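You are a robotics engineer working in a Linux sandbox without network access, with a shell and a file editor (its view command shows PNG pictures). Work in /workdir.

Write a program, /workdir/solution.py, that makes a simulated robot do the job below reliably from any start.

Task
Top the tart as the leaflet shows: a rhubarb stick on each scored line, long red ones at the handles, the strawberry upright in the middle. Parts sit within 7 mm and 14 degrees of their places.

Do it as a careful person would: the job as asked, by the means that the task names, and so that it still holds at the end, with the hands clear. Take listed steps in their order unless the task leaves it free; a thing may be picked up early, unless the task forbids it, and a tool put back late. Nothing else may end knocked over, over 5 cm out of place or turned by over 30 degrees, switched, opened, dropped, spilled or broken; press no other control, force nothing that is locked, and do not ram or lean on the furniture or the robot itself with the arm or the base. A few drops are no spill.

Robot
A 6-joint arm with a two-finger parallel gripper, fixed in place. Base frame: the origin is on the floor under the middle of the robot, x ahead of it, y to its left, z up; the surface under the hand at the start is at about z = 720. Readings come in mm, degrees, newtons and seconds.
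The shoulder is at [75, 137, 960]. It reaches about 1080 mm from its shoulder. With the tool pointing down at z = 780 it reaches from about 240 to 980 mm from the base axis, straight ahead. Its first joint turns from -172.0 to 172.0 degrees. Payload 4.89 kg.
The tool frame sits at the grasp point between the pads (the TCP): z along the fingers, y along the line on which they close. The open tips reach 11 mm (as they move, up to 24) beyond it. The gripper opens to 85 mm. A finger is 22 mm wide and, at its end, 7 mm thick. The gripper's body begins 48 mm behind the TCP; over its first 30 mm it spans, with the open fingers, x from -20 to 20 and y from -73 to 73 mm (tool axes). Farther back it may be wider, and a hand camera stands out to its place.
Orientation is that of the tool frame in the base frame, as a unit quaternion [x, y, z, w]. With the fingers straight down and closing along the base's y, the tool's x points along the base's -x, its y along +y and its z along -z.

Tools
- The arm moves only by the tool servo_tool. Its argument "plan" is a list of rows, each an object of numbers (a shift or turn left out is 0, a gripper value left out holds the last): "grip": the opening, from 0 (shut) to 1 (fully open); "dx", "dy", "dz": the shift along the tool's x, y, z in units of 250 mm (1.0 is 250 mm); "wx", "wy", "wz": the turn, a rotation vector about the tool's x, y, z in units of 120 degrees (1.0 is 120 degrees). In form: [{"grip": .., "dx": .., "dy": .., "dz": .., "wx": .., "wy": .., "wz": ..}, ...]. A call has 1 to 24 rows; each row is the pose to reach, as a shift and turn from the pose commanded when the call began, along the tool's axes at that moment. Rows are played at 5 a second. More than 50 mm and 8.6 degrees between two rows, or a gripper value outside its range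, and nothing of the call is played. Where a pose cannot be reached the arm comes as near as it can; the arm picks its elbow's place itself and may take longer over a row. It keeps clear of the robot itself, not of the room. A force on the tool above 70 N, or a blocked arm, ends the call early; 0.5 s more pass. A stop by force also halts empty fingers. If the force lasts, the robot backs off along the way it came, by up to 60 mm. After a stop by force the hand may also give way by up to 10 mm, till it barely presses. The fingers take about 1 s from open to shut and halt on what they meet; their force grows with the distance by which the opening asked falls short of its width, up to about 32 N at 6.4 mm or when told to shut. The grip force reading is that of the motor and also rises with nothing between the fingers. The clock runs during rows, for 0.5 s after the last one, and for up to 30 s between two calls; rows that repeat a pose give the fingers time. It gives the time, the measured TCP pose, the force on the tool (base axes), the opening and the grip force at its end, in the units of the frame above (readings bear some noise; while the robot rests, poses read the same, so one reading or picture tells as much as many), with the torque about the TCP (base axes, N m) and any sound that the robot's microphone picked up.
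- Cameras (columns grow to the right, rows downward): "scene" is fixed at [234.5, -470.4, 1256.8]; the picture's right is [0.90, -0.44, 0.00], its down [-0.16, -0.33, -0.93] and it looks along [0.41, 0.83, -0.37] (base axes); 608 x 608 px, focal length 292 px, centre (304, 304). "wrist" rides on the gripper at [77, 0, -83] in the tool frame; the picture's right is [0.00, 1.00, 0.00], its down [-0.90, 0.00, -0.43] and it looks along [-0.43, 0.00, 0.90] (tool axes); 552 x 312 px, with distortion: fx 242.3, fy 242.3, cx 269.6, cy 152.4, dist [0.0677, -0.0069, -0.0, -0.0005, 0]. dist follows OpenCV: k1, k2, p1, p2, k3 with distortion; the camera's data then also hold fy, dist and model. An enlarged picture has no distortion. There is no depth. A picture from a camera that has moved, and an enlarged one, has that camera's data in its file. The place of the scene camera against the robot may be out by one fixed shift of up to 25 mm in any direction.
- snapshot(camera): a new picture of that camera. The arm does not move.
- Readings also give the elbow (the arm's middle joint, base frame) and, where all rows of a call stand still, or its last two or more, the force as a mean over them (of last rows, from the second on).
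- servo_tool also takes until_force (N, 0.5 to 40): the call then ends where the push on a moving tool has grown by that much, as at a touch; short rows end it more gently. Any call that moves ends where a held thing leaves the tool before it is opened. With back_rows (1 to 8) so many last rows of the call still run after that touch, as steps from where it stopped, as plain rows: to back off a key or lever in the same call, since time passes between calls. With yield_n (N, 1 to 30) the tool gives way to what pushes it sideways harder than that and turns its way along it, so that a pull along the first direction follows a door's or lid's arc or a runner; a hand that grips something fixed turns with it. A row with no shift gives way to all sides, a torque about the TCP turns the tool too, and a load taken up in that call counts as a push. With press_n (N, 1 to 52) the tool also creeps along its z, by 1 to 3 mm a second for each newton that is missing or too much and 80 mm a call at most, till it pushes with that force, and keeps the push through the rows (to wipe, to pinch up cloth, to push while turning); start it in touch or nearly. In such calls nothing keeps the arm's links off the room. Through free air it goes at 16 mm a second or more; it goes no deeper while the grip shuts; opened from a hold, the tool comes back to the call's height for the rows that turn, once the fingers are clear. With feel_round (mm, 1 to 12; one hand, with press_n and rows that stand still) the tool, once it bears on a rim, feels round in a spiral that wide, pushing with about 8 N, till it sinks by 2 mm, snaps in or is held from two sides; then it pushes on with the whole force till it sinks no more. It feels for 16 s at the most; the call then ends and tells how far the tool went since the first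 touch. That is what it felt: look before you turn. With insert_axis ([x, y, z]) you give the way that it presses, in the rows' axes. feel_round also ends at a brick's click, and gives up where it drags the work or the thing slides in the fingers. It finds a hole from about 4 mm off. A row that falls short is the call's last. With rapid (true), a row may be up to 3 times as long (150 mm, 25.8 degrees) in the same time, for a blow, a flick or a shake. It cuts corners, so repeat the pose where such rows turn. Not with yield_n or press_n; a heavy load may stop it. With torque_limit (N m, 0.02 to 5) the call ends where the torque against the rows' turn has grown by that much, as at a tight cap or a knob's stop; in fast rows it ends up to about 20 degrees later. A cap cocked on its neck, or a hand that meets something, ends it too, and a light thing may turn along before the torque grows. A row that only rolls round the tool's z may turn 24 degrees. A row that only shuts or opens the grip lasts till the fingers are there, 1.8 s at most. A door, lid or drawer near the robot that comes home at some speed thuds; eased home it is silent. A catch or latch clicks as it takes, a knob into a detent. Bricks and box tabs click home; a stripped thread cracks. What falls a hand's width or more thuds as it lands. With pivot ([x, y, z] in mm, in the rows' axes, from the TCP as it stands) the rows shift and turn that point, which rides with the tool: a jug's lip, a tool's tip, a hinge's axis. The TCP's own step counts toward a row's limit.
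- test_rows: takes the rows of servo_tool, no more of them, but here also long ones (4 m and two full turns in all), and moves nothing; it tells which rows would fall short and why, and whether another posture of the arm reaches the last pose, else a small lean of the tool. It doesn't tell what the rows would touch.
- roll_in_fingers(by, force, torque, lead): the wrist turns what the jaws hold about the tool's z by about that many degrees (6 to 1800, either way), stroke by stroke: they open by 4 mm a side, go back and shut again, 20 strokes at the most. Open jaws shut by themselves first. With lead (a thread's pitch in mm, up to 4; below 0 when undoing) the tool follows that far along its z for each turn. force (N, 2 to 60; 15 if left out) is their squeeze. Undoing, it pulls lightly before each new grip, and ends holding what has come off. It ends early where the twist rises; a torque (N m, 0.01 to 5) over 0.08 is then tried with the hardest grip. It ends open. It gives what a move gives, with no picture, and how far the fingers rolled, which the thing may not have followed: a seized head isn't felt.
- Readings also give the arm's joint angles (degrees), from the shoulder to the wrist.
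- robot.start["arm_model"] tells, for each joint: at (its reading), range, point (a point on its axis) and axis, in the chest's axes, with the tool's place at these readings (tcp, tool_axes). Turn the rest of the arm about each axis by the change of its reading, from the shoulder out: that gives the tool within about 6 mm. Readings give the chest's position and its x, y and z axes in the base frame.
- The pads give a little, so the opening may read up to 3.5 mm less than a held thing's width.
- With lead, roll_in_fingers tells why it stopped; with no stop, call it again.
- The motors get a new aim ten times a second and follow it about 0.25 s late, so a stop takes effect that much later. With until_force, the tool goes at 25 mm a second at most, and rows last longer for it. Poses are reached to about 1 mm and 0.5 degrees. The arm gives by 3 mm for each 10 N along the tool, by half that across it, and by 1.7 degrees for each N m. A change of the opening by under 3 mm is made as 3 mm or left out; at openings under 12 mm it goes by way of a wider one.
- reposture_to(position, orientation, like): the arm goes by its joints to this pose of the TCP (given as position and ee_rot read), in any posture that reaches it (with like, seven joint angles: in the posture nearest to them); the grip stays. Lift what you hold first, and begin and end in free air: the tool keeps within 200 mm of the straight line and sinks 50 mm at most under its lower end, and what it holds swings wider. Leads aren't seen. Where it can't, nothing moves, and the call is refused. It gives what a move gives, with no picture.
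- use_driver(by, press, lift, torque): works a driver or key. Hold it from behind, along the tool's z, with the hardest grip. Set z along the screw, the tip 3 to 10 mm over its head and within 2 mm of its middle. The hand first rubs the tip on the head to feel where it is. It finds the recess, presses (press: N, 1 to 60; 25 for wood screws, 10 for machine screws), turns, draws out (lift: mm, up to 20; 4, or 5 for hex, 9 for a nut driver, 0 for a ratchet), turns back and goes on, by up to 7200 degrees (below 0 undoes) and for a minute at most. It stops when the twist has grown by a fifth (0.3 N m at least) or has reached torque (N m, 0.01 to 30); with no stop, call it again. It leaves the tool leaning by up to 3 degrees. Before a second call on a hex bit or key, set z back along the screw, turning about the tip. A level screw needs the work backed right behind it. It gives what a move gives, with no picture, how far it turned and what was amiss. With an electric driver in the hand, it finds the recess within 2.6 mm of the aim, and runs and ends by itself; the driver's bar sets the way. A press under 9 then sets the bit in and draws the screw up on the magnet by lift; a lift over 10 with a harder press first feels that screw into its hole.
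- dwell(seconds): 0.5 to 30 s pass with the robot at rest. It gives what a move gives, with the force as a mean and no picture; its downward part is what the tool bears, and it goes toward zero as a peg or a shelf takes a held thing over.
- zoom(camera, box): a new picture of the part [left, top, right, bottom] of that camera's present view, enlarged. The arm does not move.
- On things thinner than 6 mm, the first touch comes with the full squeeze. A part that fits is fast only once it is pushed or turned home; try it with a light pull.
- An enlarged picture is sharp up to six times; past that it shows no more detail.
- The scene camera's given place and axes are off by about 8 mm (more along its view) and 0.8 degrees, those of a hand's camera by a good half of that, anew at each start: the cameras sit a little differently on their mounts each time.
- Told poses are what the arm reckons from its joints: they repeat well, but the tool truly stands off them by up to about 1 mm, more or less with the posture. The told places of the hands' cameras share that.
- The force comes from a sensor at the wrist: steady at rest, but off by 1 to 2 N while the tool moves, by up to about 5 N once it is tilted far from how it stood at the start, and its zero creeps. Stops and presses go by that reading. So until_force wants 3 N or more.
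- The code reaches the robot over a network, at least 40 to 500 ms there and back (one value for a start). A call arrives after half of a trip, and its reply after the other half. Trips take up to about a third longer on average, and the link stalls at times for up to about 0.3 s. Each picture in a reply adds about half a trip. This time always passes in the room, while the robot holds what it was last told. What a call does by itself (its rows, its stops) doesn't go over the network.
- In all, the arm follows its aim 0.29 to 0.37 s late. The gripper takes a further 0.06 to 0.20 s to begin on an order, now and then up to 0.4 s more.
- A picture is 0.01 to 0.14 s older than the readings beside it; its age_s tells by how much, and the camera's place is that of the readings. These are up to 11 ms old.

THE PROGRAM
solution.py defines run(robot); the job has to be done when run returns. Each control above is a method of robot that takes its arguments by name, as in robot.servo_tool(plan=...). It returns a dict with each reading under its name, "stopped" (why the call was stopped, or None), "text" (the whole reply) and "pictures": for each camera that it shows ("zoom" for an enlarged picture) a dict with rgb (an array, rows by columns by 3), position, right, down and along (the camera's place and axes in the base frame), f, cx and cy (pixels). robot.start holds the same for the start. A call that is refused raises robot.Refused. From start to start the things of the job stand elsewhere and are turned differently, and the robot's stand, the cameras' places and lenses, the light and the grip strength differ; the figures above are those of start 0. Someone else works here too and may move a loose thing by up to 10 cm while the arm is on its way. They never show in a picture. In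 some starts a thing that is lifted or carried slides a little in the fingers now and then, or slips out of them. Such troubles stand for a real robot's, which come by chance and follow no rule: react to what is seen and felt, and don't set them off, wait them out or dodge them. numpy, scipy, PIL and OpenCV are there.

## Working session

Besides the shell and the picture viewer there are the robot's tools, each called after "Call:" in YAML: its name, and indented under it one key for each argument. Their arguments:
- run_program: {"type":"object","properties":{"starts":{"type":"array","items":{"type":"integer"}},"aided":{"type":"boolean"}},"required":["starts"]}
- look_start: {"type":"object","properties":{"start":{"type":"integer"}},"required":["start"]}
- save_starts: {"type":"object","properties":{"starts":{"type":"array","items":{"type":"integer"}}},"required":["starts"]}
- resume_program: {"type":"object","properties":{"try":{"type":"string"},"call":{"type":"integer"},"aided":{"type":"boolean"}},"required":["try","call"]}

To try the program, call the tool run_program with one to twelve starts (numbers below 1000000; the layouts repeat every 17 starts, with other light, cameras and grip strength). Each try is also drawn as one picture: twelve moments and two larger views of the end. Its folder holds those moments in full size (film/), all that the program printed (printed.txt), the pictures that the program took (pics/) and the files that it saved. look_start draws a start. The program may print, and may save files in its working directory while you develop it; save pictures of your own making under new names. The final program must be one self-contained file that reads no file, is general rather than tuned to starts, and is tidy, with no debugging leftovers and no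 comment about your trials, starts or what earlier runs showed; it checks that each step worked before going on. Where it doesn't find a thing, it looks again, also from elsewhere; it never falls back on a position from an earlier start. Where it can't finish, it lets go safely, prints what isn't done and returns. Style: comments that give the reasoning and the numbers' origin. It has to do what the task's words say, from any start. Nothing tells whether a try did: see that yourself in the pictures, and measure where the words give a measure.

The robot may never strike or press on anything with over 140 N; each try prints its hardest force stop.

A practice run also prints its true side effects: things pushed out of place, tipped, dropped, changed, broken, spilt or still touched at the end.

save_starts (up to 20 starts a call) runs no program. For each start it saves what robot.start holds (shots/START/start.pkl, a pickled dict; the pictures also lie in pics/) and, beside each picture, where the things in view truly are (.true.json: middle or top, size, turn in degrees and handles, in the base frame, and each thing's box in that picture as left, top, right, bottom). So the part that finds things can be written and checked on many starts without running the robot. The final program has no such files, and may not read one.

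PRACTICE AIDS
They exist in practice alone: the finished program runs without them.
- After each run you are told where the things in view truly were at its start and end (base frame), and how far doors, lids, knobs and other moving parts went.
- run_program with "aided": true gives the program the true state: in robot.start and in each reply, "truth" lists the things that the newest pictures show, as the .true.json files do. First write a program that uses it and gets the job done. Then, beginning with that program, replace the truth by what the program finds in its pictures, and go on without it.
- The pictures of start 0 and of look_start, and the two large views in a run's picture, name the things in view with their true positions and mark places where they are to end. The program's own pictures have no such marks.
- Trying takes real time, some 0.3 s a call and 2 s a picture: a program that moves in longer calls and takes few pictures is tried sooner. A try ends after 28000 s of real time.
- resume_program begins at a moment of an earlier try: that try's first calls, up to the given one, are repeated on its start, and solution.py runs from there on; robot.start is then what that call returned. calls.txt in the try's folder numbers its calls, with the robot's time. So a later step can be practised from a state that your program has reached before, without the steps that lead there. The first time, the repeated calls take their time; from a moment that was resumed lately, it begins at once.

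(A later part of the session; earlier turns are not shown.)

View /workdir/runs/028_start41/film.png

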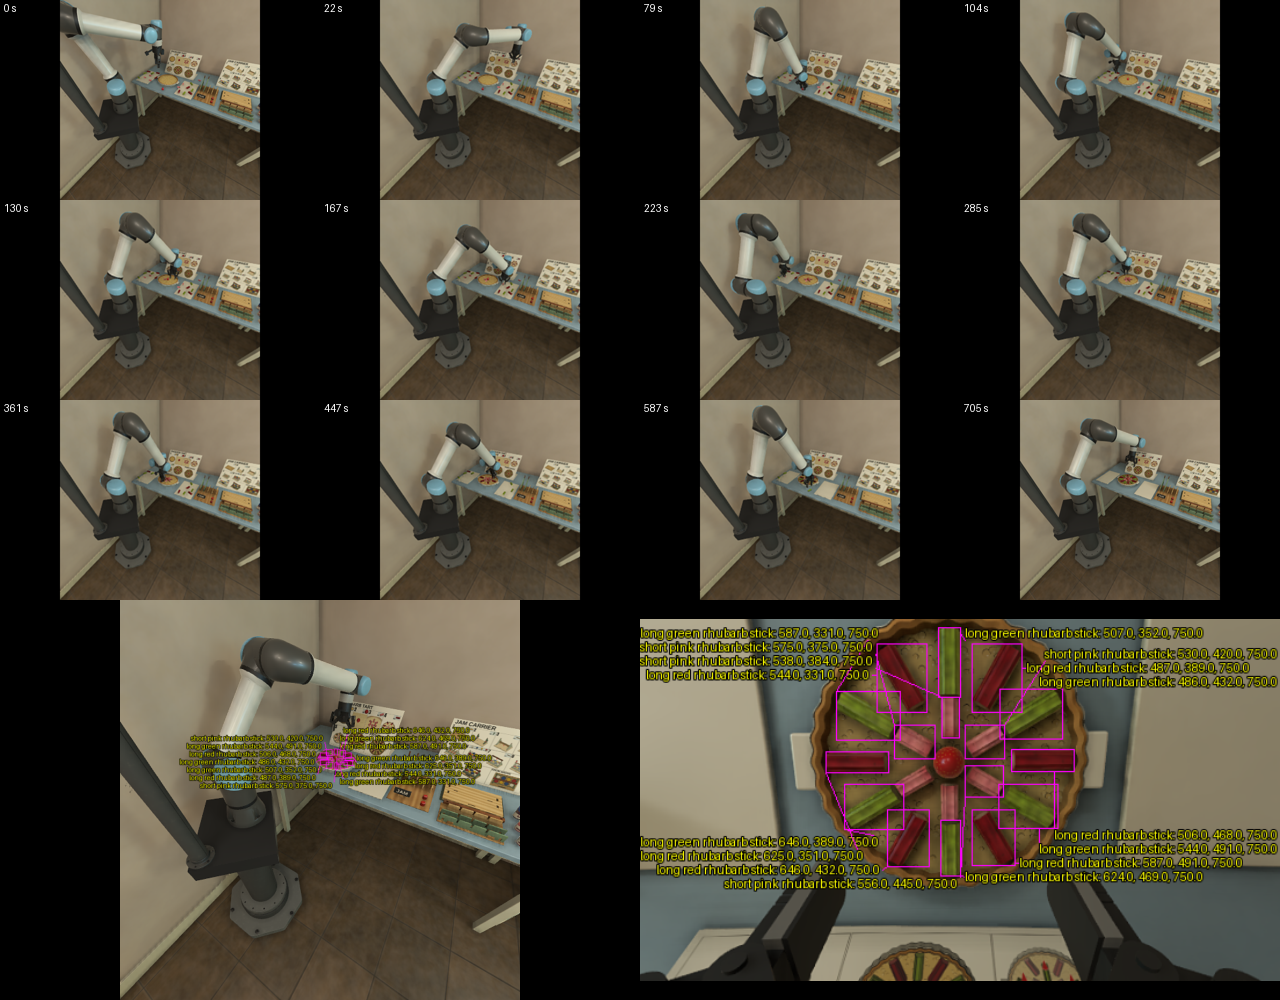

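```bash
cd /workdir && cat ev.sh; ./ev.sh runs/028_*; grep -h drift runs/028*/log.txt; grep -h gripped runs/028*/log.txt; grep -h check runs/028*/log.txt | head -40
```

```text
#!/bin/bash
for d in "$@"; do echo "== $d"; sed -n 2p $d/log.txt | cut -c1-100; grep -E "blocked|no route|no way|no plan|travel stopped|put aside|lost at|search|Traceback|stage|gone|stopped|text|inspect|in place" $d/log.txt | cut -c1-150; done
== runs/028_start41
[51s c29 v14] parts {'strawberry': 1, 'pink': 6, 'red': 6, 'green': 6}
[291s c132 v44]   plan stage 11.1 w 50 62 lean 0 in hand [ 4.   0.  20.4] goal [529.8 216.6 730.1] y30 p0 r15
[568s c263 v83]   plan stage 9.6 w 50 62 lean 10 in hand [-4.   0.  17.9] goal [529.8 216.6 728.1] y30 p0 r0
[624s c288 v90]   plan stage 10.0 w 50 62 lean 20 in hand [ 0.   0.  17.9] goal [529.8 216.6 728.1] y30 p0 r0
[699s c322 v99] inspect
[703s c328 v104] drift [0.7 1.3 2.6]
[87s c40 v16]   gripped 28.1 1.1 width 27.0 [-0.4, 0.0, 0.7] off [ 0.1  0.2 -0.4]
[114s c53 v20]   gripped 15.1 16.4 width 15.9 [-0.3, 0.1, 0.6] off [ 0.6 -0.  -0.3]
[142s c66 v24]   gripped 15.1 16.9 width 15.9 [-0.1, -0.1, 0.6] off [-0.7 -1.   0.3]
[169s c79 v28]   gripped 15.1 17.4 width 15.9 [-0.1, 0.1, 0.4] off [-0.7  0.   0.2]
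[195s c92 v32]   gripped 15.1 14.4 width 15.9 [-0.1, 0.3, 0.6] off [-0.7 -1.  -0.3]
[222s c105 v36]   gripped 15.1 13.8 width 15.9 [-0.1, 0.3, 0.3] off [-0.8 -0.5 -0.4]
[262s c119 v40]   gripped 15.7 12.3 width 16.8 [-0.6, 0.0, 0.3] off [-0.4 -1.  -1.1]
[298s c134 v44]   gripped 48.7 13.1 width 50.0 [0.0, 0.3, 0.6] off [-1.3 -0.6  0.1]
[324s c146 v47]   gripped 18.0 17.0 width 18.6 [-0.2, 0.1, 0.4] off [-0.7  0.2 -0.2]
[352s c159 v51]   gripped 18.0 17.1 width 18.6 [-0.3, 0.3, 0.5] off [-0.8  0.2 -0.7]
[377s c172 v55]   gripped 18.0 17.1 width 18.6 [-0.5, 0.1, 0.5] off [-0.3 -0.5 -0.5]
[402s c185 v59]   gripped 18.0 16.3 width 18.6 [0.0, 0.0, 0.7] off [-0.4  0.2 -0.4]
[434s c199 v63]   gripped 18.3 16.3 width 18.6 [-0.3, -0.3, 1.5] off [0.7 0.1 0. ]
[468s c213 v67]   gripped 18.0 16.4 width 18.6 [-0.3, 0.5, 0.1] off [-0.5 -0.5 -0.5]
[494s c226 v71]   gripped 18.0 17.5 width 18.6 [-0.6, 0.1, 0.7] off [ 0.3 -0.6  0. ]
[519s c239 v75]   gripped 18.0 16.7 width 18.6 [-0.5, 0.2, 1.0] off [-0.1  0.5 -0.7]
[544s c252 v79]   gripped 18.0 16.8 width 18.6 [0.4, 0.1, 1.0] off [-0.5 -0.1 -0.1]
[574s c265 v83]   gripped 48.7 13.7 width 50.0 [-0.6, 0.0, 3.9] off [ 0.1 -0.4  0.1]
[600s c277 v86]   gripped 18.0 16.6 width 18.6 [-0.1, 0.1, 0.8] off [-0.5 -0.2 -0.3]
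[631s c290 v90]   gripped 48.7 12.7 width 50.0 [-0.1, 0.8, -0.4] off [-0.9 -0.7 -0.5]
[659s c302 v93]   gripped 18.3 17.0 width 18.6 [-0.3, 0.2, 0.7] off [ 0.  -0.2 -0.2]
[687s c315 v97]   gripped 18.0 17.2 width 18.6 [-0.3, 0.5, -0.7] off [-0.1 -0.5 -0.9]
[100s c47 v18]   check strawberry 0 0.87 off [0.4 0. ] 
[126s c60 v22]   check pink 30 0.81 off [0.5 0.1] | TRUE d[ 0.3 -0.6 -0.1] dyaw -0 tilt 0
[157s c73 v26]   check pink 90 0.8 off [1.9 0.1] | TRUE d[ 0.3  0.  -0.1] dyaw 0 tilt 0
[182s c86 v30]   check pink 150 0.79 off [0.7 0.7] | TRUE d[ 0.3  0.1 -0.1] dyaw 0 tilt 0
[208s c99 v34]   check pink 210 0.77 off [0.8 0.4] | TRUE ?
[236s c112 v38]   check pink 270 0.83 off [0.5 0.8] | TRUE ?
[285s c128 v42]   check pink 330 0.86 off [0.6 0.1] | TRUE d[-0.3 -0.8 -0.1] dyaw 0 tilt 0
[336s c153 v49]   check red 0 0.78 off [1.  0.3] | TRUE d[-0.5 -1.2 -0.1] dyaw -0 tilt 0
[364s c166 v53]   check red 60 0.76 off [0.7 0.1] | TRUE d[ 0.2  0.  -0.1] dyaw -0 tilt 0
[389s c179 v57]   check red 120 0.77 off [0.7 0.2] | TRUE d[-0.7 -0.6 -0.1] dyaw -1 tilt 0
[415s c192 v61]   check red 180 0.75 off [1.1 0.3] | TRUE d[-0.  -0.8 -0.1] dyaw -0 tilt 0
[448s c206 v65]   check red 240 0.7 off [0.7 0. ] | TRUE d[-0.  -0.3 -0.1] dyaw 0 tilt 0
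[482s c220 v69]   check red 300 0.71 off [0.9 0.7] | TRUE d[-0.3 -0.2 -0.1] dyaw -1 tilt 0
[506s c233 v73]   check green 30 0.84 off [0.3 0.1] | TRUE d[-0.   0.3 -0.1] dyaw -0 tilt 0
[532s c246 v77]   check green 90 0.85 off [0.1 0. ] | TRUE d[-0.5 -0.4 -0.1] dyaw 0 tilt 0
[558s c259 v81]   check green 150 0.87 off [0.4 0.1] | TRUE d[-0.4 -0.2 -0.1] dyaw 0 tilt 0
[613s c284 v88]   check green 210 0.81 off [0.7 0.3] | TRUE d[ 0.   0.2 -0.1] dyaw -0 tilt 0
[672s c309 v95]   check green 270 0.83 off [0.2 0.4] | TRUE d[-0.3 -0.1 -0.1] dyaw -0 tilt 0
[699s c322 v99]   check green 330 0.83 off [2.2 0.3] | TRUE d[-0.4 -1.5 -0.1] dyaw -0 tilt 0
[703s c325 v101]   check strawberry 0 0.91 off [0.5 0. ] 
[703s c325 v101]   check pink 330 0.83 off [0.2 0.2] | TRUE d[-0.  -1.4 -0.1] dyaw 0 tilt 0
[703s c325 v101]   check red 300 0.65 off [1.4 0.7] | TRUE d[-0.4 -0.7 -0.1] dyaw -1 tilt 0
[703s c325 v101]   check green 330 0.78 off [2.5 0.1] | TRUE d[ 0.1 -1.8 -0.1] dyaw -0 tilt 0
[703s c325 v101]   check red 0 0.8 off [1.8 0.1] | TRUE d[ 0.2 -1.5 -0.1] dyaw 0 tilt 0
[703s c325 v101]   check pink 270 0.83 off [0.3 0.7] | TRUE ?
[703s c326 v102]   check green 210 0.77 off [0.6 0.5] | TRUE d[-0.   0.1 -0.1] dyaw -0 tilt 0
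[703s c326 v102]   check green 270 0.73 off [0.6 0.5] | TRUE d[-0.4 -0.4 -0.1] dyaw -1 tilt 0
[703s c326 v102]   check red 240 0.72 off [1.3 0. ] | TRUE d[-0.4 -0.9 -0.1] dyaw 0 tilt 0
[703s c327 v103]   check green 150 0.77 off [0.3 0.1] | TRUE d[-0.3 -0.1 -0.1] dyaw 0 tilt 0
[703s c327 v103]   check red 180 0.65 off [0.9 0.1] | TRUE d[-0.  -1.1 -0.1] dyaw 0 tilt 0
[703s c327 v103]   check red 120 0.65 off [0.9 0.2] | TRUE d[-0.6 -0.8 -0.1] dyaw -1 tilt 0
[703s c327 v103]   check pink 90 0.75 off [2.5 0.2] | TRUE d[ 0.9 -0.  -0.1] dyaw 0 tilt 0
[703s c327 v103]   check pink 150 0.72 off [1.3 0.6] | TRUE d[ 0.6 -0.9 -0.1] dyaw 0 tilt 0
[703s c328 v104]   check green 90 0.76 off [0.8 0. ] | TRUE d[ 0.2  0.  -0.1] dyaw 0 tilt 0
[703s c328 v104]   check pink 30 0.72 off [0.9 0.4] | TRUE d[ 0.3 -1.  -0.1] dyaw -0 tilt 0
[703s c328 v104]   check red 60 0.8 off [0.5 0.1] | TRUE d[ 0.4 -0.3 -0.1] dyaw -0 tilt 0
[703s c328 v104]   check pink 210 0.62 off [0.5 0.4] | TRUE ?
[703s c328 v104]   check green 30 0.75 off [0.9 0. ] | TRUE d[ 0.8 -0.2 -0.1] dyaw 0 tilt 0
```

Call:
run_program:
  starts: [48,50,28,30,44,54]
  aided: true

```text
start 48: the program ran to its end; ended at 826 s after 352 calls; force stops 0; side effects: none; picture: runs/029_start48/film.png
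truly, at the start (base frame, mm): long red rhubarb stick middle [321.0, 640.0, 736.0], turned 86.0 degrees; long green rhubarb stick middle [76.0, 570.0, 736.0], turned -129.0 degrees; long red rhubarb stick middle [315.0, 353.0, 728.0], turned 57.0 degrees; long green rhubarb stick middle [302.0, 708.0, 736.0], turned -83.0 degrees; long red rhubarb stick middle [250.0, 771.0, 736.0], turned 151.0 degrees; long green rhubarb stick middle [643.0, 239.0, 736.0], turned 54.0 degrees; long red rhubarb stick middle [605.0, 257.0, 736.0], turned -135.0 degrees; long green rhubarb stick middle [150.0, 732.0, 734.0], turned -2.0 degrees; long red rhubarb stick middle [519.0, 110.0, 735.0], turned 12.0 degrees; long green rhubarb stick middle [515.0, 192.0, 736.0], turned 42.0 degrees; long red rhubarb stick middle [243.0, 598.0, 736.0], turned 52.0 degrees; long green rhubarb stick middle [649.0, 327.0, 736.0], turned 44.0 degrees; short pink rhubarb stick middle [235.0, 531.0, 734.0], turned -45.0 degrees; short pink rhubarb stick middle [528.0, 334.0, 736.0], turned 75.0 degrees; short pink rhubarb stick middle [570.0, 378.0, 736.0], turned -135.0 degrees; short pink rhubarb stick middle [689.0, 287.0, 736.0], turned 43.0 degrees
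truly, at the end (base frame, mm): long red rhubarb stick middle [366.0, 539.0, 750.0], turned 135.0 degrees; long green rhubarb stick middle [402.0, 562.0, 750.0], turned -75.0 degrees; long red rhubarb stick middle [345.0, 461.0, 750.0], turned 15.0 degrees; long green rhubarb stick middle [344.0, 502.0, 750.0], turned -15.0 degrees; long red rhubarb stick middle [504.0, 502.0, 750.0], turned -165.0 degrees; long green rhubarb stick middle [504.0, 461.0, 750.0], turned -15.0 degrees; long red rhubarb stick middle [403.0, 402.0, 750.0], turned -105.0 degrees; long green rhubarb stick middle [482.0, 540.0, 750.0], turned -135.0 degrees; long red rhubarb stick middle [446.0, 561.0, 750.0], turned 74.0 degrees; long green rhubarb stick middle [366.0, 424.0, 750.0], turned 45.0 degrees; long red rhubarb stick middle [483.0, 422.0, 750.0], turned 135.0 degrees; long green rhubarb stick middle [445.0, 403.0, 750.0], turned 105.0 degrees; short pink rhubarb stick middle [388.0, 491.0, 750.0], turned -15.0 degrees; short pink rhubarb stick middle [398.0, 456.0, 750.0], turned 45.0 degrees; short pink rhubarb stick middle [433.0, 446.0, 750.0], turned -75.0 degrees; short pink rhubarb stick middle [461.0, 472.0, 750.0], turned -15.0 degrees
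The tart is topped.
clock 823.8 calls 352 views 110 cpu 112

start 50: the program ran to its end; ended at 689 s after 342 calls; force stops 0; side effects: none; picture: runs/029_start50/film.png
truly, at the start (base frame, mm): long red rhubarb stick middle [425.0, 669.0, 736.0], turned -120.0 degrees; long green rhubarb stick middle [123.0, 597.0, 733.0], turned 23.0 degrees; long red rhubarb stick middle [540.0, 215.0, 736.0], turned 85.0 degrees; long green rhubarb stick middle [397.0, 753.0, 736.0], turned -88.0 degrees; long red rhubarb stick middle [314.0, 794.0, 736.0], turned 179.0 degrees; long green rhubarb stick middle [711.0, 267.0, 736.0], turned -49.0 degrees; long red rhubarb stick middle [632.0, 264.0, 736.0], turned 15.0 degrees; long green rhubarb stick middle [271.0, 710.0, 736.0], turned 11.0 degrees; long red rhubarb stick middle [632.0, 162.0, 736.0], turned 55.0 degrees; long green rhubarb stick middle [591.0, 200.0, 736.0], turned 44.0 degrees; long red rhubarb stick middle [300.0, 589.0, 736.0], turned -49.0 degrees; long green rhubarb stick middle [743.0, 377.0, 736.0], turned -175.0 degrees; short pink rhubarb stick middle [256.0, 502.0, 736.0], turned -166.0 degrees; short pink rhubarb stick middle [683.0, 344.0, 736.0], turned 9.0 degrees; short pink rhubarb stick middle [670.0, 417.0, 736.0], turned 49.0 degrees; short pink rhubarb stick middle [761.0, 301.0, 736.0], turned 45.0 degrees
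truly, at the end (base frame, mm): long red rhubarb stick middle [437.0, 541.0, 750.0], turned -45.0 degrees; long green rhubarb stick middle [475.0, 561.0, 750.0], turned 105.0 degrees; long red rhubarb stick middle [474.0, 401.0, 750.0], turned 75.0 degrees; long green rhubarb stick middle [555.0, 539.0, 750.0], turned -135.0 degrees; long red rhubarb stick middle [516.0, 560.0, 750.0], turned 75.0 degrees; long green rhubarb stick middle [515.0, 400.0, 750.0], turned -75.0 degrees; long red rhubarb stick middle [553.0, 421.0, 750.0], turned -46.0 degrees; long green rhubarb stick middle [415.0, 504.0, 750.0], turned 165.0 degrees; long red rhubarb stick middle [576.0, 501.0, 750.0], turned 15.0 degrees; long green rhubarb stick middle [437.0, 422.0, 750.0], turned 45.0 degrees; long red rhubarb stick middle [414.0, 460.0, 750.0], turned 15.0 degrees; long green rhubarb stick middle [573.0, 458.0, 750.0], turned 164.0 degrees; short pink rhubarb stick middle [460.0, 489.0, 750.0], turned 165.0 degrees; short pink rhubarb stick middle [504.0, 443.0, 750.0], turned -75.0 degrees; short pink rhubarb stick middle [470.0, 455.0, 750.0], turned 44.0 degrees; short pink rhubarb stick middle [530.0, 470.0, 750.0], turned -16.0 degrees
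The tart is topped.
clock 688.5 calls 342 views 111 cpu 112

start 28: the program ran to its end; ended at 825 s after 390 calls; force stops 0; side effects: none; picture: runs/029_start28/film.png
truly, at the start (base frame, mm): long red rhubarb stick middle [383.0, 676.0, 736.0], turned 57.0 degrees; long green rhubarb stick middle [140.0, 571.0, 736.0], turned 14.0 degrees; long red rhubarb stick middle [448.0, 302.0, 728.0], turned 115.0 degrees; long green rhubarb stick middle [342.0, 732.0, 736.0], turned -1.0 degrees; long red rhubarb stick middle [269.0, 754.0, 736.0], turned 25.0 degrees; long green rhubarb stick middle [693.0, 219.0, 736.0], turned 43.0 degrees; long red rhubarb stick middle [652.0, 260.0, 736.0], turned 40.0 degrees; long green rhubarb stick middle [155.0, 654.0, 733.0], turned -153.0 degrees; long red rhubarb stick middle [643.0, 175.0, 736.0], turned 38.0 degrees; long green rhubarb stick middle [585.0, 192.0, 736.0], turned 42.0 degrees; long red rhubarb stick middle [337.0, 628.0, 736.0], turned -117.0 degrees; long green rhubarb stick middle [750.0, 388.0, 735.0], turned 100.0 degrees; short pink rhubarb stick middle [218.0, 447.0, 728.0], turned 132.0 degrees; short pink rhubarb stick middle [596.0, 285.0, 736.0], turned 10.0 degrees; short pink rhubarb stick middle [663.0, 335.0, 736.0], turned 130.0 degrees; short pink rhubarb stick middle [282.0, 664.0, 736.0], turned -174.0 degrees
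truly, at the end (base frame, mm): long red rhubarb stick middle [553.0, 423.0, 750.0], turned 135.0 degrees; long green rhubarb stick middle [555.0, 540.0, 750.0], turned 45.0 degrees; long red rhubarb stick middle [416.0, 459.0, 750.0], turned -165.0 degrees; long green rhubarb stick middle [416.0, 502.0, 750.0], turned -15.0 degrees; long red rhubarb stick middle [575.0, 502.0, 750.0], turned 15.0 degrees; long green rhubarb stick middle [517.0, 401.0, 750.0], turned 105.0 degrees; long red rhubarb stick middle [474.0, 399.0, 750.0], turned 75.0 degrees; long green rhubarb stick middle [474.0, 561.0, 750.0], turned -75.0 degrees; long red rhubarb stick middle [517.0, 562.0, 750.0], turned 75.0 degrees; long green rhubarb stick middle [438.0, 423.0, 750.0], turned 45.0 degrees; long red rhubarb stick middle [437.0, 540.0, 750.0], turned -45.0 degrees; long green rhubarb stick middle [576.0, 459.0, 750.0], turned 165.0 degrees; short pink rhubarb stick middle [505.0, 446.0, 750.0], turned 105.0 degrees; short pink rhubarb stick middle [461.0, 491.0, 750.0], turned -15.0 degrees; short pink rhubarb stick middle [470.0, 456.0, 750.0], turned -135.0 degrees; short pink rhubarb stick middle [532.0, 471.0, 750.0], turned -15.0 degrees
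The tart is topped.
clock 824.6 calls 390 views 119 cpu 146

start 30: the program ran to its end; ended at 948 s after 439 calls; force stops 0; side effects: none; picture: runs/029_start30/film.png
truly, at the start (base frame, mm): long green rhubarb stick middle [120.0, 776.0, 734.0], turned -110.0 degrees; long red rhubarb stick middle [469.0, 344.0, 736.0], turned -18.0 degrees; long green rhubarb stick middle [316.0, 825.0, 736.0], turned 35.0 degrees; long red rhubarb stick middle [347.0, 910.0, 732.0], turned 16.0 degrees; long green rhubarb stick middle [689.0, 343.0, 736.0], turned -50.0 degrees; long red rhubarb stick middle [656.0, 406.0, 736.0], turned -166.0 degrees; long green rhubarb stick middle [147.0, 839.0, 727.0], turned -135.0 degrees; long red rhubarb stick middle [590.0, 258.0, 736.0], turned 53.0 degrees; long green rhubarb stick middle [544.0, 319.0, 736.0], turned 54.0 degrees; long red rhubarb stick middle [286.0, 718.0, 736.0], turned 51.0 degrees; long green rhubarb stick middle [730.0, 487.0, 733.0], turned -17.0 degrees; short pink rhubarb stick middle [312.0, 650.0, 728.0], turned -124.0 degrees; short pink rhubarb stick middle [576.0, 395.0, 736.0], turned -167.0 degrees; short pink rhubarb stick middle [679.0, 530.0, 735.0], turned -11.0 degrees; short pink rhubarb stick middle [741.0, 417.0, 736.0], turned 134.0 degrees; short pink rhubarb stick middle [255.0, 777.0, 736.0], turned -113.0 degrees
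truly, at the end (base frame, mm): long red rhubarb stick middle [379.0, 567.0, 750.0], turned 15.0 degrees; long green rhubarb stick middle [519.0, 646.0, 750.0], turned -135.0 degrees; long red rhubarb stick middle [437.0, 506.0, 750.0], turned -105.0 degrees; long green rhubarb stick middle [380.0, 610.0, 750.0], turned -15.0 degrees; long red rhubarb stick middle [481.0, 667.0, 750.0], turned 74.0 degrees; long green rhubarb stick middle [479.0, 508.0, 750.0], turned 105.0 degrees; long red rhubarb stick middle [518.0, 528.0, 750.0], turned 134.0 degrees; long green rhubarb stick middle [438.0, 668.0, 750.0], turned -75.0 degrees; long red rhubarb stick middle [539.0, 608.0, 750.0], turned 15.0 degrees; long green rhubarb stick middle [401.0, 530.0, 750.0], turned 45.0 degrees; long red rhubarb stick middle [401.0, 647.0, 750.0], turned 135.0 degrees; long green rhubarb stick middle [539.0, 566.0, 750.0], turned -15.0 degrees; short pink rhubarb stick middle [424.0, 597.0, 750.0], turned 164.0 degrees; short pink rhubarb stick middle [433.0, 562.0, 750.0], turned -136.0 degrees; short pink rhubarb stick middle [468.0, 551.0, 750.0], turned -75.0 degrees; short pink rhubarb stick middle [495.0, 578.0, 750.0], turned -15.0 degrees
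The tart is topped.
clock 947.2 calls 439 views 131 cpu 138

start 44: the program ran to its end; ended at 907 s after 383 calls; force stops 0; side effects: none; picture: runs/029_start44/film.png
truly, at the start (base frame, mm): long red rhubarb stick middle [600.0, 711.0, 728.0], turned 141.0 degrees; long green rhubarb stick middle [195.0, 578.0, 728.0], turned 127.0 degrees; long red rhubarb stick middle [558.0, 227.0, 728.0], turned 20.0 degrees; long green rhubarb stick middle [458.0, 766.0, 736.0], turned 30.0 degrees; long green rhubarb stick middle [810.0, 272.0, 736.0], turned 42.0 degrees; long red rhubarb stick middle [733.0, 318.0, 736.0], turned 72.0 degrees; long red rhubarb stick middle [741.0, 206.0, 736.0], turned 52.0 degrees; long green rhubarb stick middle [646.0, 225.0, 735.0], turned 16.0 degrees; long red rhubarb stick middle [399.0, 609.0, 736.0], turned 166.0 degrees; long green rhubarb stick middle [825.0, 362.0, 736.0], turned -132.0 degrees; short pink rhubarb stick middle [351.0, 449.0, 728.0], turned 147.0 degrees; short pink rhubarb stick middle [718.0, 431.0, 728.0], turned -126.0 degrees; short pink rhubarb stick middle [785.0, 440.0, 736.0], turned 147.0 degrees; short pink rhubarb stick middle [891.0, 365.0, 736.0], turned -163.0 degrees; short pink rhubarb stick middle [291.0, 558.0, 736.0], turned 179.0 degrees; strawberry middle [372.0, 391.0, 734.0], turned -8.0 degrees
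truly, at the end (base frame, mm): long red rhubarb stick middle [647.0, 503.0, 750.0], turned -165.0 degrees; long green rhubarb stick middle [545.0, 560.0, 750.0], turned -75.0 degrees; long red rhubarb stick middle [487.0, 459.0, 750.0], turned 15.0 degrees; long green rhubarb stick middle [624.0, 540.0, 750.0], turned 45.0 degrees; long red rhubarb stick middle [587.0, 562.0, 750.0], turned 75.0 degrees; long green rhubarb stick middle [646.0, 460.0, 750.0], turned -15.0 degrees; long red rhubarb stick middle [545.0, 401.0, 750.0], turned 75.0 degrees; long green rhubarb stick middle [486.0, 502.0, 750.0], turned 165.0 degrees; long red rhubarb stick middle [625.0, 423.0, 750.0], turned 135.0 degrees; long green rhubarb stick middle [508.0, 422.0, 750.0], turned 45.0 degrees; long red rhubarb stick middle [507.0, 539.0, 750.0], turned 135.0 degrees; long green rhubarb stick middle [588.0, 401.0, 750.0], turned 106.0 degrees; short pink rhubarb stick middle [530.0, 490.0, 750.0], turned 165.0 degrees; short pink rhubarb stick middle [540.0, 456.0, 750.0], turned -135.0 degrees; short pink rhubarb stick middle [576.0, 444.0, 750.0], turned 105.0 degrees; short pink rhubarb stick middle [556.0, 515.0, 750.0], turned 105.0 degrees
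The tart is topped.
clock 905.9 calls 383 views 118 cpu 114

start 54: the program ran to its end; ended at 810 s after 370 calls; force stops 0; side effects: none; picture: runs/029_start54/film.png
truly, at the start (base frame, mm): long red rhubarb stick middle [447.0, 683.0, 736.0], turned 39.0 degrees; long green rhubarb stick middle [145.0, 692.0, 728.0], turned 36.0 degrees; long red rhubarb stick middle [563.0, 270.0, 736.0], turned -69.0 degrees; long red rhubarb stick middle [347.0, 811.0, 736.0], turned 157.0 degrees; long green rhubarb stick middle [728.0, 255.0, 736.0], turned 43.0 degrees; long red rhubarb stick middle [688.0, 295.0, 736.0], turned 40.0 degrees; long green rhubarb stick middle [245.0, 676.0, 736.0], turned -139.0 degrees; long red rhubarb stick middle [661.0, 188.0, 736.0], turned 53.0 degrees; long green rhubarb stick middle [621.0, 228.0, 736.0], turned 42.0 degrees; long red rhubarb stick middle [308.0, 606.0, 736.0], turned 27.0 degrees; long green rhubarb stick middle [824.0, 401.0, 731.0], turned 149.0 degrees; short pink rhubarb stick middle [235.0, 545.0, 736.0], turned -120.0 degrees; short pink rhubarb stick middle [642.0, 317.0, 736.0], turned 4.0 degrees; short pink rhubarb stick middle [660.0, 371.0, 736.0], turned -167.0 degrees; short pink rhubarb stick middle [795.0, 322.0, 736.0], turned 43.0 degrees; short pink rhubarb stick middle [285.0, 647.0, 736.0], turned 4.0 degrees
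truly, at the end (base frame, mm): long red rhubarb stick middle [472.0, 575.0, 750.0], turned -45.0 degrees; long green rhubarb stick middle [508.0, 596.0, 750.0], turned 105.0 degrees; long red rhubarb stick middle [510.0, 438.0, 750.0], turned -105.0 degrees; long green rhubarb stick middle [588.0, 575.0, 750.0], turned -135.0 degrees; long red rhubarb stick middle [551.0, 596.0, 750.0], turned 75.0 degrees; long green rhubarb stick middle [552.0, 437.0, 750.0], turned 105.0 degrees; long red rhubarb stick middle [591.0, 457.0, 750.0], turned 135.0 degrees; long green rhubarb stick middle [452.0, 538.0, 750.0], turned 165.0 degrees; long red rhubarb stick middle [611.0, 539.0, 750.0], turned 15.0 degrees; long green rhubarb stick middle [472.0, 458.0, 750.0], turned 45.0 degrees; long red rhubarb stick middle [450.0, 496.0, 750.0], turned 15.0 degrees; long green rhubarb stick middle [609.0, 495.0, 750.0], turned 165.0 degrees; short pink rhubarb stick middle [556.0, 543.0, 750.0], turned -135.0 degrees; short pink rhubarb stick middle [505.0, 491.0, 750.0], turned 45.0 degrees; short pink rhubarb stick middle [496.0, 526.0, 750.0], turned 165.0 degrees; short pink rhubarb stick middle [540.0, 480.0, 750.0], turned 105.0 degrees
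The tart is topped.
clock 808.7 calls 370 views 113 cpu 113
```

```bash
cd /workdir && cat src/30_tart.py src/40_parts.py
```

```text
# --------------------------------------------------------------------------- the tart

FILLING_DEPTH = 22.0      # the filling's top above the table
FILLING_COLOUR = (0.16, 0.50)
CRUST_RADII, CRUST_HEIGHT = (111.0, 129.0), 12.0       # height above the filling
TEXTURE_CELL = 0.5


def table_pixels(view):
    """The table is the only large thing that is bluer than grey."""
    a, b, _ = view.colour
    return view.clear & (a + b < 0.02) & (b < 0.14)


def white_pixels(view):
    """The warm white of the boards and the dish."""
    a, b, _ = view.colour
    return view.clear & (a + b >= 0.02) & (np.abs(a - 0.06) < 0.11) & (b < 0.27)


def masked_blur(image, mask, sigma):
    mask = mask.astype(np.float32)
    return cv2.GaussianBlur(image * mask, (0, 0), sigma) / (cv2.GaussianBlur(mask, (0, 0), sigma) + 1e-3)


def tart_candidates(view, z, centre, half):
    """Places that look like an even yellow disc with a cool-coloured ring round it, best first."""
    cell = 5
    grid = level_grid(centre, half, cell, z)
    a, b = view.sample(view.colour[0], grid), view.sample(view.colour[1], grid)
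    seen = view.sample(view.clear, grid) > 0.99
    yellow = b - 0.7 * np.abs(a - FILLING_COLOUR[0])
    radius = np.linalg.norm(level_grid((0, 0), 180, cell, 0), axis=-1)

    def mean(image, area):
        kernel = area.astype(np.float32) / area.sum()
        total, share = (cv2.filter2D(np.float32(i), -1, kernel, borderType=cv2.BORDER_CONSTANT)
                        for i in (image * seen, seen))
        return total / np.maximum(share, 0.3), share

    inside, share = mean(yellow, radius < 95)
    spread = np.sqrt(np.maximum(mean(yellow ** 2, radius < 95)[0] - inside ** 2, 0))
    around = mean(a + b, (radius > 145) & (radius < 175))[0]
    score = np.where(share > 0.5, inside - spread - 0.6 * around, -9)
    places = []
    while score.max() > 0.2 and len(places) < 3:
        places.append(grid.reshape(-1, 3)[score.argmax()])
        score[np.linalg.norm(grid - places[-1], axis=-1) < 150] = -9
    return places


def filling_texture(view, points):
    """The filling's fine pattern (bubbles, scored lines) at `points`, and where filling is seen."""
    a, b, brightness = view.colour
    filling = view.clear & (b > 0.35) & (a > -0.03) & (a < 0.33) & (b > 1.7 * a)
    filling = cv2.morphologyEx(filling.astype(np.uint8), cv2.MORPH_CLOSE, np.ones((3, 3)))
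    filling = cv2.erode(filling, np.ones((5, 5)))
    seen = view.sample(filling, points) > 0.99
    brightness = view.sample(brightness, points)
    fine = masked_blur(brightness, seen, 0.8) - masked_blur(brightness, seen, 3 / TEXTURE_CELL)
    return np.clip(fine, -0.08, 0.08) * seen, seen


def best_shift(image, patch):
    """Where `patch` fits best in the larger `image`: mm from the middle, and the correlation."""
    score = np.nan_to_num(cv2.matchTemplate(image, patch, cv2.TM_CCORR_NORMED))
    row, column = np.unravel_index(score[1:-1, 1:-1].argmax(), np.subtract(score.shape, 2))
    near = score[row:row + 3, column:column + 3]
    peak = [index + 1 + np.clip((c - a) / max(2 * (2 * b - a - c), 1e-9), -1, 1)
            for index, (a, b, c) in ((column, near[1]), (row, near[:, 1]))]
    return (peak - (np.array(score.shape[::-1]) - 1) / 2) * TEXTURE_CELL, float(near[1, 1])


def calibrate(views, centre):
    """The hand camera's mounting error and the filling's height, such that the filling's
    pattern falls on the same places in all views. Returns (fix, z, rms in mm) or None."""
    x = np.r_[np.zeros(6), centre[2]]
    for search in (50, 8):                                   # cells, for the first and the second pass
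        cams = [view.corrected(x[:6]) for view in views]
        grid = level_grid(centre, 130, TEXTURE_CELL, x[6])
        maps = [filling_texture(cam, grid) for cam in cams]
        pairs = []
        for i, j in combinations(range(len(cams)), 2):
            shift, _ = best_shift(np.pad(maps[j][0], search), maps[i][0])
            dx, dy = np.round(shift / TEXTURE_CELL).astype(int)
            here, there = [], []
            for row, column in product(range(100, 421, 40), repeat=2):
                a = np.s_[row - 30:row + 30, column - 30:column + 30]
                b = np.s_[row + dy - 40:row + dy + 40, column + dx - 40:column + dx + 40]
                if min(maps[i][1][a].mean(), maps[j][1][b].mean()) > 0.85:
                    step, score = best_shift(maps[j][0][b], maps[i][0][a])
                    if score > 0.45:
                        here.append(grid[row, column])
                        there.append(grid[row + dy, column + dx] + np.r_[step, 0])
            if here:
                pairs.append((i, j, cams[i].project(here), cams[j].project(there)))
        if len({i for pair in pairs for i in pair[:2]}) < len(views):
            return None

        def misfit(x):
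            cams = [view.corrected(x[:6]) for view in views]
            gaps = [(cams[i].on_plane(a, x[6]) - cams[j].on_plane(b, x[6]))[:, :2] for i, j, a, b in pairs]
            # The mounting is known to be off by some 5 mm and half a degree at most.
            return np.r_[np.concatenate(gaps).ravel(), x[:3] / 5, x[3:6] / 0.01]

        fit = least_squares(misfit, x, loss="soft_l1", f_scale=0.5, x_scale=[1, 1, 1, .003, .003, .003, 1])
        x = fit.x
    return x[:6], x[6], float(np.sqrt(np.mean(fit.fun[:-6] ** 2)))


def read_scored_lines(view, centre):
    """The tart's frame (origin in the middle, x along a short line) from its twelve lines, or None."""
    grid = level_grid(centre, 140, TEXTURE_CELL, centre[2])
    darkness = -cv2.GaussianBlur(filling_texture(view, grid)[0], (0, 0), 1.0)
    # All twelve lines run from 57.5 to 107.5 mm; every second one has an inner line, 21 to 53 mm.
    spokes = [np.outer(np.arange(58, 106, 0.5), heading(30 * k)) for k in range(12)]
    spokes = np.vstack(spokes + [np.outer(np.arange(22, 52, 0.5), heading(30 + 60 * k)) for k in range(6)])

    def lines(angle):
        return (spokes @ turn(UP, angle).T)[:, :2]

    def contrast(x):
        cells = (lines(x[2]) + x[:2] + 140) / TEXTURE_CELL
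        return ndimage.map_coordinates(darkness, cells.T[::-1], order=1).mean()

    trials = []
    for angle in np.arange(0, 60, 0.75):
        patch = np.zeros((441, 441), np.float32)
        patch[tuple(np.round(lines(angle) / TEXTURE_CELL + 220).astype(int).T[::-1])] = 1
        guess = np.r_[best_shift(darkness, patch)[0], angle]
        trials.append((contrast(guess), guess))
    score, guess = max(trials, key=lambda trial: trial[0])
    if score <= 1.25 * np.median([trial[0] for trial in trials]):
        return None
    x = minimize(lambda x: -contrast(x) / score, guess, method="Nelder-Mead",
                 options={"initial_simplex": guess + np.vstack([np.zeros(3), 0.4 * np.eye(3)])}).x
    return Pose(centre + np.r_[x[:2], 0], turn(UP, x[2]))


def turned_to_handles(frame, views):
    """The frame with x on that short line which ends at the handles, or None if none does.
    They are white and stand out from 128 to 146 mm, a little above the filling."""
    radius, side = np.meshgrid(np.r_[-141:-131:2, 133:143:2], np.arange(-18, 19, 3))
    handles = np.stack([radius, side, np.full(radius.shape, 5)], -1)
    for angle in (0, 60, 120):
        turned = Pose(frame.p, turn(UP, angle) @ frame.axes)
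        white, seen = np.sum([[view.sample(mask, turned.apply(handles)).sum() for mask in (white_pixels(view), view.clear)]
                              for view in views], 0)
        if white > 0.6 * seen:
            return turned
    return None
# --------------------------------------------------------------------------- the parts

# A stick's cross-section, measured on its cut end: (share of the half width, height in mm).
# The underside is flat; the back has four ribs and is a little lopsided.
SECTION = np.array([(0.94, -8.0), (1.015, -1.6), (0.875, 2.0), (0.89, 4.85), (0.62, 5.55), (0.555, 7.7), (0.2, 6.9),
                    (-0.365, 8.05), (-0.63, 5.75), (-0.79, 6.1), (-0.865, 2.6), (-0.995, 1.0), (-0.945, -8.0)])
# How often each of those corners shows as a line; the blunt ones are rounded off.
CREASES = np.array([0.9, 0.1, 0.35, 0.9, 0.45, 0.9, 0.15, 0.9, 0.9, 0.9, 0.4, 0.75, 0.9])
RESTING_ROLLS = (0, 87, 108, -177, -102)       # degrees; the faces of its hull that it can lie on
BERRY_FLANK = 115                              # degrees; how far a toppled strawberry is tipped


def stick_corners(length, width):
    """A prism along x: first the corners of one end, in order, then those of the other."""
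    return np.array([(end * length / 2, y * width / 2, z) for end in (1, -1) for y, z in SECTION])


def berry_corners():
    """It stands on its cut end, tip up. The profile is (radius, height)."""
    profile = [(9, 0), (12.4, 2.6), (13.8, 6), (14.1, 9.5), (13.3, 14.5), (11.1, 20), (7.6, 26), (4.4, 28.5), (1, 29.3)]
    return np.vstack([ring(radius, z - 14.5, 24) for radius, z in profile])


CORNERS = {"strawberry": berry_corners(), "pink": stick_corners(32, 15.8),
           "red": stick_corners(50, 18.5), "green": stick_corners(50, 18.5)}
SIZE = {kind: np.ptp(corners, axis=0) for kind, corners in CORNERS.items()}


class Part:
    """A stick or the strawberry. Its frame lies in its middle, x along a stick, z up."""

    def __init__(self, kind, pose, quality=0.0):
        self.kind, self.pose, self.quality = kind, pose, quality
        self.placed = False
        self.certainty = 0.0            # the log odds that it is rolled as its pose says
        self.failures = 0
        self.failed_grips = []          # the tool's axes

    @property
    def corners(self):
        return self.pose.apply(CORNERS[self.kind])

    def surroundings(self, mm):
        """Points that take in the part and so many mm round it."""
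        return np.vstack([self.corners + offset for offset in ring(mm, 0, 8)])

    def overlaps(self, other):
        """Whether the two share so much ground that they must be the same thing."""
        if np.linalg.norm(self.pose.p - other.pose.p) > 50:
            return False
        a, b = (cv2.convexHull(np.float32(part.corners[:, :2])) for part in (self, other))
        return cv2.intersectConvexConvex(a, b)[0] > 0.3 * min(cv2.contourArea(a), cv2.contourArea(b))


def redness(view):
    # Table, boards, wood and pastry all lie near a = b / 2; pink reads 0.45, red 1.2.
    return view.colour[0] - 0.5 * view.colour[1]


def skin(view, kind):
    """Positive on the skin of that kind of part; zero about half way through its blurred edge."""
    a, b, _ = view.colour
    if kind == "green":
        return np.minimum(b - 2.2 * a - 0.62, 2 * (b - 0.38))
    return redness(view) - (0.22 if kind == "pink" else 0.33)


def silhouette(view, kind, pose):
    """The corners on the part's outline in the picture, in order: in space and as pixels."""
    corners = pose.apply(CORNERS[kind])
    pixels = view.project(corners)
    order = cv2.convexHull(pixels.astype(np.float32), returnPoints=False).ravel()
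    return corners[order], pixels[order]


def in_full_view(view, kind, pose):
    pixels = np.round(silhouette(view, kind, pose)[1]).astype(int)
    if pixels.min() < 2 or (pixels >= [view.width - 2, view.height - 2]).any():
        return False
    return view.clear[pixels[:, 1], pixels[:, 0]].mean() > 0.8


def cover(view, kind, pose):
    """The share of the part's silhouette that shows its colour."""
    inside = np.zeros((view.height, view.width), np.uint8)
    cv2.fillConvexPoly(inside, np.round(silhouette(view, kind, pose)[1]).astype(np.int32), 1)
    return ((skin(view, kind) > 0) & (inside > 0)).sum() / max(inside.sum(), 1)


def best_template(view, mask, kind, point, reach):
    """The level pose within `reach` mm of `point` whose silhouette covers most of `mask`
    and has least of it in a 3 mm band around. Returns (score, pose)."""
    scale = view.f[0] / max((point - view.position) @ view.axes[:, 2], 30)     # pixels per mm
    shrink = 1.2 / scale
    half, slack = 52, int(1.2 * reach)
    corner = view.project(point) * shrink - half
    to_window = np.float32([[shrink, 0, slack - corner[0]], [0, shrink, slack - corner[1]]])
    window = cv2.warpAffine(mask.astype(np.float32), to_window, (2 * (half + slack),) * 2)
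    best = (-1.0, None)
    for yaw in [0] if kind == "strawberry" else range(0, 180, 12):
        pose = Pose(point, turn(UP, yaw))
        inside = np.zeros((2 * half, 2 * half), np.uint8)
        outline = (silhouette(view, kind, pose)[1] * shrink - corner) * 16
        cv2.fillConvexPoly(inside, np.round(outline).astype(np.int32), 1, shift=4)
        band = cv2.dilate(inside, disc(4)) - inside
        template = np.float32(inside / max(inside.sum(), 1) - 0.7 * band / max(band.sum(), 1))
        _, score, _, place = cv2.minMaxLoc(cv2.matchTemplate(window, template, cv2.TM_CCORR))
        if score > best[0]:
            pixel = view.project(point) + (np.array(place) - slack) / shrink
            best = (score, Pose(view.on_plane(pixel, point[2]), pose.axes))
    return best


def spot_parts(view, level, known):
    """Rough poses of the parts in a picture, other than the `known` ones. `level(point)` is
    the height of what they lie on."""
    def rub_out(mask, part, margin):
        outline = np.round(np.clip(silhouette(view, part.kind, part.pose)[1], -9999, 9999)).astype(np.int32)
        scale = view.f[0] / np.linalg.norm(part.pose.p - view.position)
        cv2.fillConvexPoly(mask, outline, 0)
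        cv2.polylines(mask, [outline], True, 0, int(2 * margin * scale) + 1)

    found = []
    for kinds in (("pink", "red", "strawberry"), ("green",)):
        mask = (skin(view, kinds[0]) > 0).astype(np.uint8)
        mask = cv2.morphologyEx(mask, cv2.MORPH_CLOSE, disc(1))
        for part in known:
            rub_out(mask, part, 1.5)
        left = mask.copy()
        for _ in range(40):
            # Start from the thickest spot left, so that parts that touch are taken one by one.
            depth = cv2.distanceTransform(left, cv2.DIST_L2, 3)
            _, thickest, _, pixel = cv2.minMaxLoc(depth)
            if thickest < 2.5:
                break
            point = view.on_plane(pixel, level(view.on_plane(pixel, level(view.position))) + 8)
            scale = view.f[0] / np.linalg.norm(point - view.position)
            core = np.zeros_like(mask)
            cv2.circle(core, pixel, int(thickest) + 1, 1, -1)
            trials = []
            if 3 < thickest / scale < 30:
                # Pink reads about 0.45 and red 1.2, or as little as 0.6 where it gleams.
                darkness = np.clip((np.percentile(redness(view)[core > 0], 70) - 0.55) / 0.35, 0, 1)
                for kind in kinds:
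                    centre = view.on_plane(pixel, point[2] - 8 + SIZE[kind][2] / 2)
                    score, pose = best_template(view, mask, kind, centre, SIZE[kind][0] / 2 - 4)
                    wrong_shade = {"green": 0, "pink": darkness}.get(kind, 1 - darkness)
                    trials.append(Part(kind, pose, score - 0.2 * wrong_shade))
            part = max(trials, key=lambda trial: trial.quality, default=None)
            left[core > 0] = 0
            if part and part.quality > 0.45:
                rub_out(left, part, 2.5)
                twin = any(np.linalg.norm(other.pose.p - part.pose.p) < 10 for other in found)
                if not twin and in_full_view(view, part.kind, part.pose):
                    found.append(part)
    return found


def skin_outline(view, kind, pose):
    """Points all round the skin as the camera sees it, the outward normal at each, and which of
    them lie on a stick's ends. A cut end is pale, so the skin stops at its near edge."""
    if kind == "strawberry":
        hull = silhouette(view, kind, pose)[0]
        runs = [(np.vstack([hull, hull[:1]]), 100, False)]
    else:
        eye = pose.inverse().apply(view.position)[1:]
        section = CORNERS[kind][:len(CORNERS[kind]) // 2]
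        rays = section[:, 1:] - eye
        angles = np.arctan2(rays @ [-eye[1], eye[0]], -rays @ eye)
        first, count = angles.argmin(), (angles.argmax() - angles.argmin()) % len(section) + 1
        near = np.roll(section, -first, 0)[:count]
        one, other = pose.apply(near), pose.apply(near[::-1] * [-1, 1, 1])
        runs = [(one, 22, True), ([one[-1], other[0]], 28, False), (other, 22, True), ([other[-1], one[0]], 28, False)]
    points, edges, at_end = [], [], []
    for corners, count, is_end in runs:
        steps = np.diff(corners, axis=0)
        lengths = np.r_[0, np.cumsum(np.linalg.norm(np.diff(view.project(corners), axis=0), axis=1) + 1e-6)]
        where = np.interp((np.arange(count) + 0.5) / count * lengths[-1], lengths, np.arange(len(lengths)))
        index = where.astype(int)
        points.append(np.asarray(corners)[index] + steps[index] * (where % 1)[:, None])
        edges.append(steps[index])
        at_end += [is_end] * count
    points = np.vstack(points)
    normals = np.cross(np.vstack(edges), points - view.position)
    normals /= np.linalg.norm(normals, axis=1, keepdims=True)
    return points, normals * np.sign(np.sum(normals * (points - points.mean(0)))), np.array(at_end)


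def outline_gaps(view, kind, pose, reach, ends_only=False):
    """Points of the model's outline, their normals, and how far along these (within `reach` mm)
    the skin ends in the picture; NaN where it doesn't."""
    points, normals, at_end = skin_outline(view, kind, pose)
    steps = np.linspace(-reach, reach, 41)
    profile = view.sample(closed_skin(view, kind), points[:, None] + normals[:, None] * steps[:, None])
    # A cut face that shows is tinted almost like skin.
    along = (np.vstack([points, view.position]) - pose.p) @ pose.axes[:, 0]
    profile[at_end & (along[:-1] * along[-1] > along[:-1] ** 2)] -= 0.15
    inner, outer = profile[:, :-1], profile[:, 1:]
    places = steps[:-1] + (steps[1] - steps[0]) * inner / np.maximum(inner - outer, 1e-6)
    places = np.where((inner > 0) & (outer < 0), places, np.inf)
    gaps = np.take_along_axis(places, np.abs(places).argmin(1)[:, None], 1)[:, 0]
    used = at_end if ends_only and at_end.any() else slice(None)
    return points[used], normals[used], np.where(np.isfinite(gaps), gaps, np.nan)[used]


@lru_cache(maxsize=8)
def closed_skin(view, kind):
    """Highlights and seeds leave holes in the skin, whose edges would draw the outline in."""
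    image = skin(view, kind)
    if kind == "strawberry":
        whole = ndimage.binary_fill_holes(image > 0)
    else:
        whole = cv2.morphologyEx((image > 0).astype(np.uint8), cv2.MORPH_CLOSE, disc(2)) > 0
    return np.where(whole & (image <= 0), np.float32(0.05), image)


FREE, FLAT = (20, 20, 20, 40, 40, 40), (20, 20, 0.03, 0.03, 0.03, 40)


def fit_outline(views, kind, start, leeway, frame=np.eye(3), ends_only=False):
    """Moves the part's model until its outline lies on the skin's edge in all views.

    `leeway` is how far it may be off `start`: mm along and degrees about the axes of `frame`.
    Returns the share of the outline that fits, and the pose."""
    prior = np.kron(np.eye(2), frame.T) / np.r_[leeway[:3], np.radians(leeway[3:])][:, None]
    pose = start
    for reach in (8, 7, 5, 5, 3.5, 3.5, 2.5, 2.5, 2, 1.5, 1.5, 1.5):
        off = np.r_[pose.p - start.p, Rotation.from_matrix(pose.axes @ start.axes.T).as_rotvec()]
        rows, wanted = [prior], [-prior @ off]
        for view in views:
            points, normals, gaps = outline_gaps(view, kind, pose, reach, ends_only)
            seen = np.isfinite(gaps)
            weight = 1 / np.hypot(1, gaps[seen] / (0.25 * reach))
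            rows.append(weight[:, None] * np.hstack([normals, np.cross(points - pose.p, normals)])[seen])
            wanted.append(weight * gaps[seen])
        step = np.linalg.lstsq(np.vstack(rows), np.concatenate(wanted), rcond=None)[0]
        pose = Pose(pose.p + step[:3], Rotation.from_rotvec(step[3:]).as_matrix() @ pose.axes)
    gaps = np.concatenate([outline_gaps(view, kind, pose, 1.5, ends_only)[2] for view in views])
    width = 0.8 if kind == "strawberry" else 0.5         # its rim gleams
    return float(np.nansum(np.exp(-0.5 * (gaps / width) ** 2)) / len(gaps)), pose


def resting(kind, axes, ground):
    """The pose of a part with these axes that lies on the point `ground`."""
    return Pose(ground - (CORNERS[kind] @ axes.T)[:, 2].min() * UP, axes)


def lengthwise_lines(view, kind, pose, across):
    """The lines that run along a stick in the picture: their places (mm along `across`, in
    the plane through its axis) and their steps in log brightness."""
    step = 0.1
    u, x = np.meshgrid(np.arange(-18, 18, step), np.linspace(-1, 1, 21) * (SIZE[kind][0] / 2 - 8))
    blur = max(0.13, 0.8 * np.linalg.norm(view.position - pose.p) / view.f[0]) / step
    profiles = []
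    for skew in np.radians(np.arange(-3, 3.1, 0.5)):     # the lines are sharpest when followed exactly
        points = pose.apply(np.dstack([x, (u + skew * x)[..., None] * across]))
        logs = np.log([view.sample(view.rgb[..., channel], points) + 10 for channel in range(3)])
        steps = ndimage.gaussian_filter1d(logs, blur, order=1) * blur * np.sqrt(2 * np.pi)
        steps *= view.sample(view.clear, points) > 0.99
        profiles.append(np.sqrt(np.mean(np.median(steps, 1) ** 2, 0)))
    peaks, found = find_peaks(max(profiles, key=np.linalg.norm), prominence=0.012, wlen=int(9 * blur) | 1)
    return u[0, peaks], found["prominences"]


def crease_evidence(view, kind, pose, rolls):
    """For a stick on the axis of `pose`, rolled by each of `rolls`: the log likelihood of the lines
    in the picture. An outline says little about which way up a stick lies, but its back shows
    sharp lines and its underside none."""
    eye = pose.inverse().apply(view.position)[1:]
    sight = -unit(eye)
    across = np.array([-sight[1], sight[0]])
    lines, contrast = lengthwise_lines(view, kind, pose, across)
    # Streaks in the skin change the brightness by up to 4 per cent, creases mostly by over 10.
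    odds = np.minimum(0.45 + (contrast / 0.033) ** 2.7, 150)
    shifts, spread = np.arange(-4, 4.01, 0.1), 0.22       # mm: the pose's error, and that of one line
    evidence = []
    for roll in rolls:
        rays = CORNERS[kind][:len(SECTION), 1:] @ turn(X_AXIS, roll)[1:, 1:].T - eye
        depth = rays @ sight
        place = rays @ across / depth * np.linalg.norm(eye)
        share = (place[:, None] - place) / (np.roll(place, -1) - place + 1e-9)
        behind = depth[:, None] - (depth + share * (np.roll(depth, -1) - depth))
        chance = CREASES * ~((share > 0) & (share < 1) & (behind > 0.1)).any(1)
        chance[[place.argmin(), place.argmax()]] = 0.9
        # Corners that fall close together make one line between them.
        weight = chance / np.maximum(np.exp(-0.5 * ((place[:, None] - place) / 0.45) ** 2) @ chance, 1e-3)
        gaps = (shifts[:, None] + place)[..., None] - lines
        met = np.exp(-0.5 * (gaps / spread) ** 2) @ odds / (spread * np.sqrt(2 * np.pi))
        evidence.append((np.log(1 - chance + chance * met) @ weight).max())
    return np.array(evidence)


def find_roll(views, kind, pose, uneven):
    """How a stick on the axis of `pose` is rolled. Returns the frame of that axis, the roll about
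    it, and the log odds against any quite different roll."""
    rolls = np.arange(-180, 180, 3)
    resting_there = np.abs(wrap(rolls[:, None] - RESTING_ROLLS)).min(1) < 5
    # Nine in ten lie right way up, and only an edge or a neighbour holds one at an odd roll.
    prior = 2.5 * (np.abs(rolls) < 30) - (1 if uneven else 4) * ~resting_there
    frames = []
    for along in (pose.axes[:, 0], -pose.axes[:, 0]):            # the section is lopsided
        side = unit(np.cross(UP, along))
        frames.append(Pose(pose.p, np.column_stack([along, side, np.cross(along, side)])))
    evidence = np.array([prior + sum(crease_evidence(view, kind, frame, rolls) for view in views) for frame in frames])
    end, best = np.unravel_index(evidence.argmax(), evidence.shape)
    different = np.abs(wrap(np.array([rolls, -rolls]) - rolls[best] * (1, -1)[end])) > 35
    return frames[end], rolls[best], evidence.max() - evidence[different].max()
```

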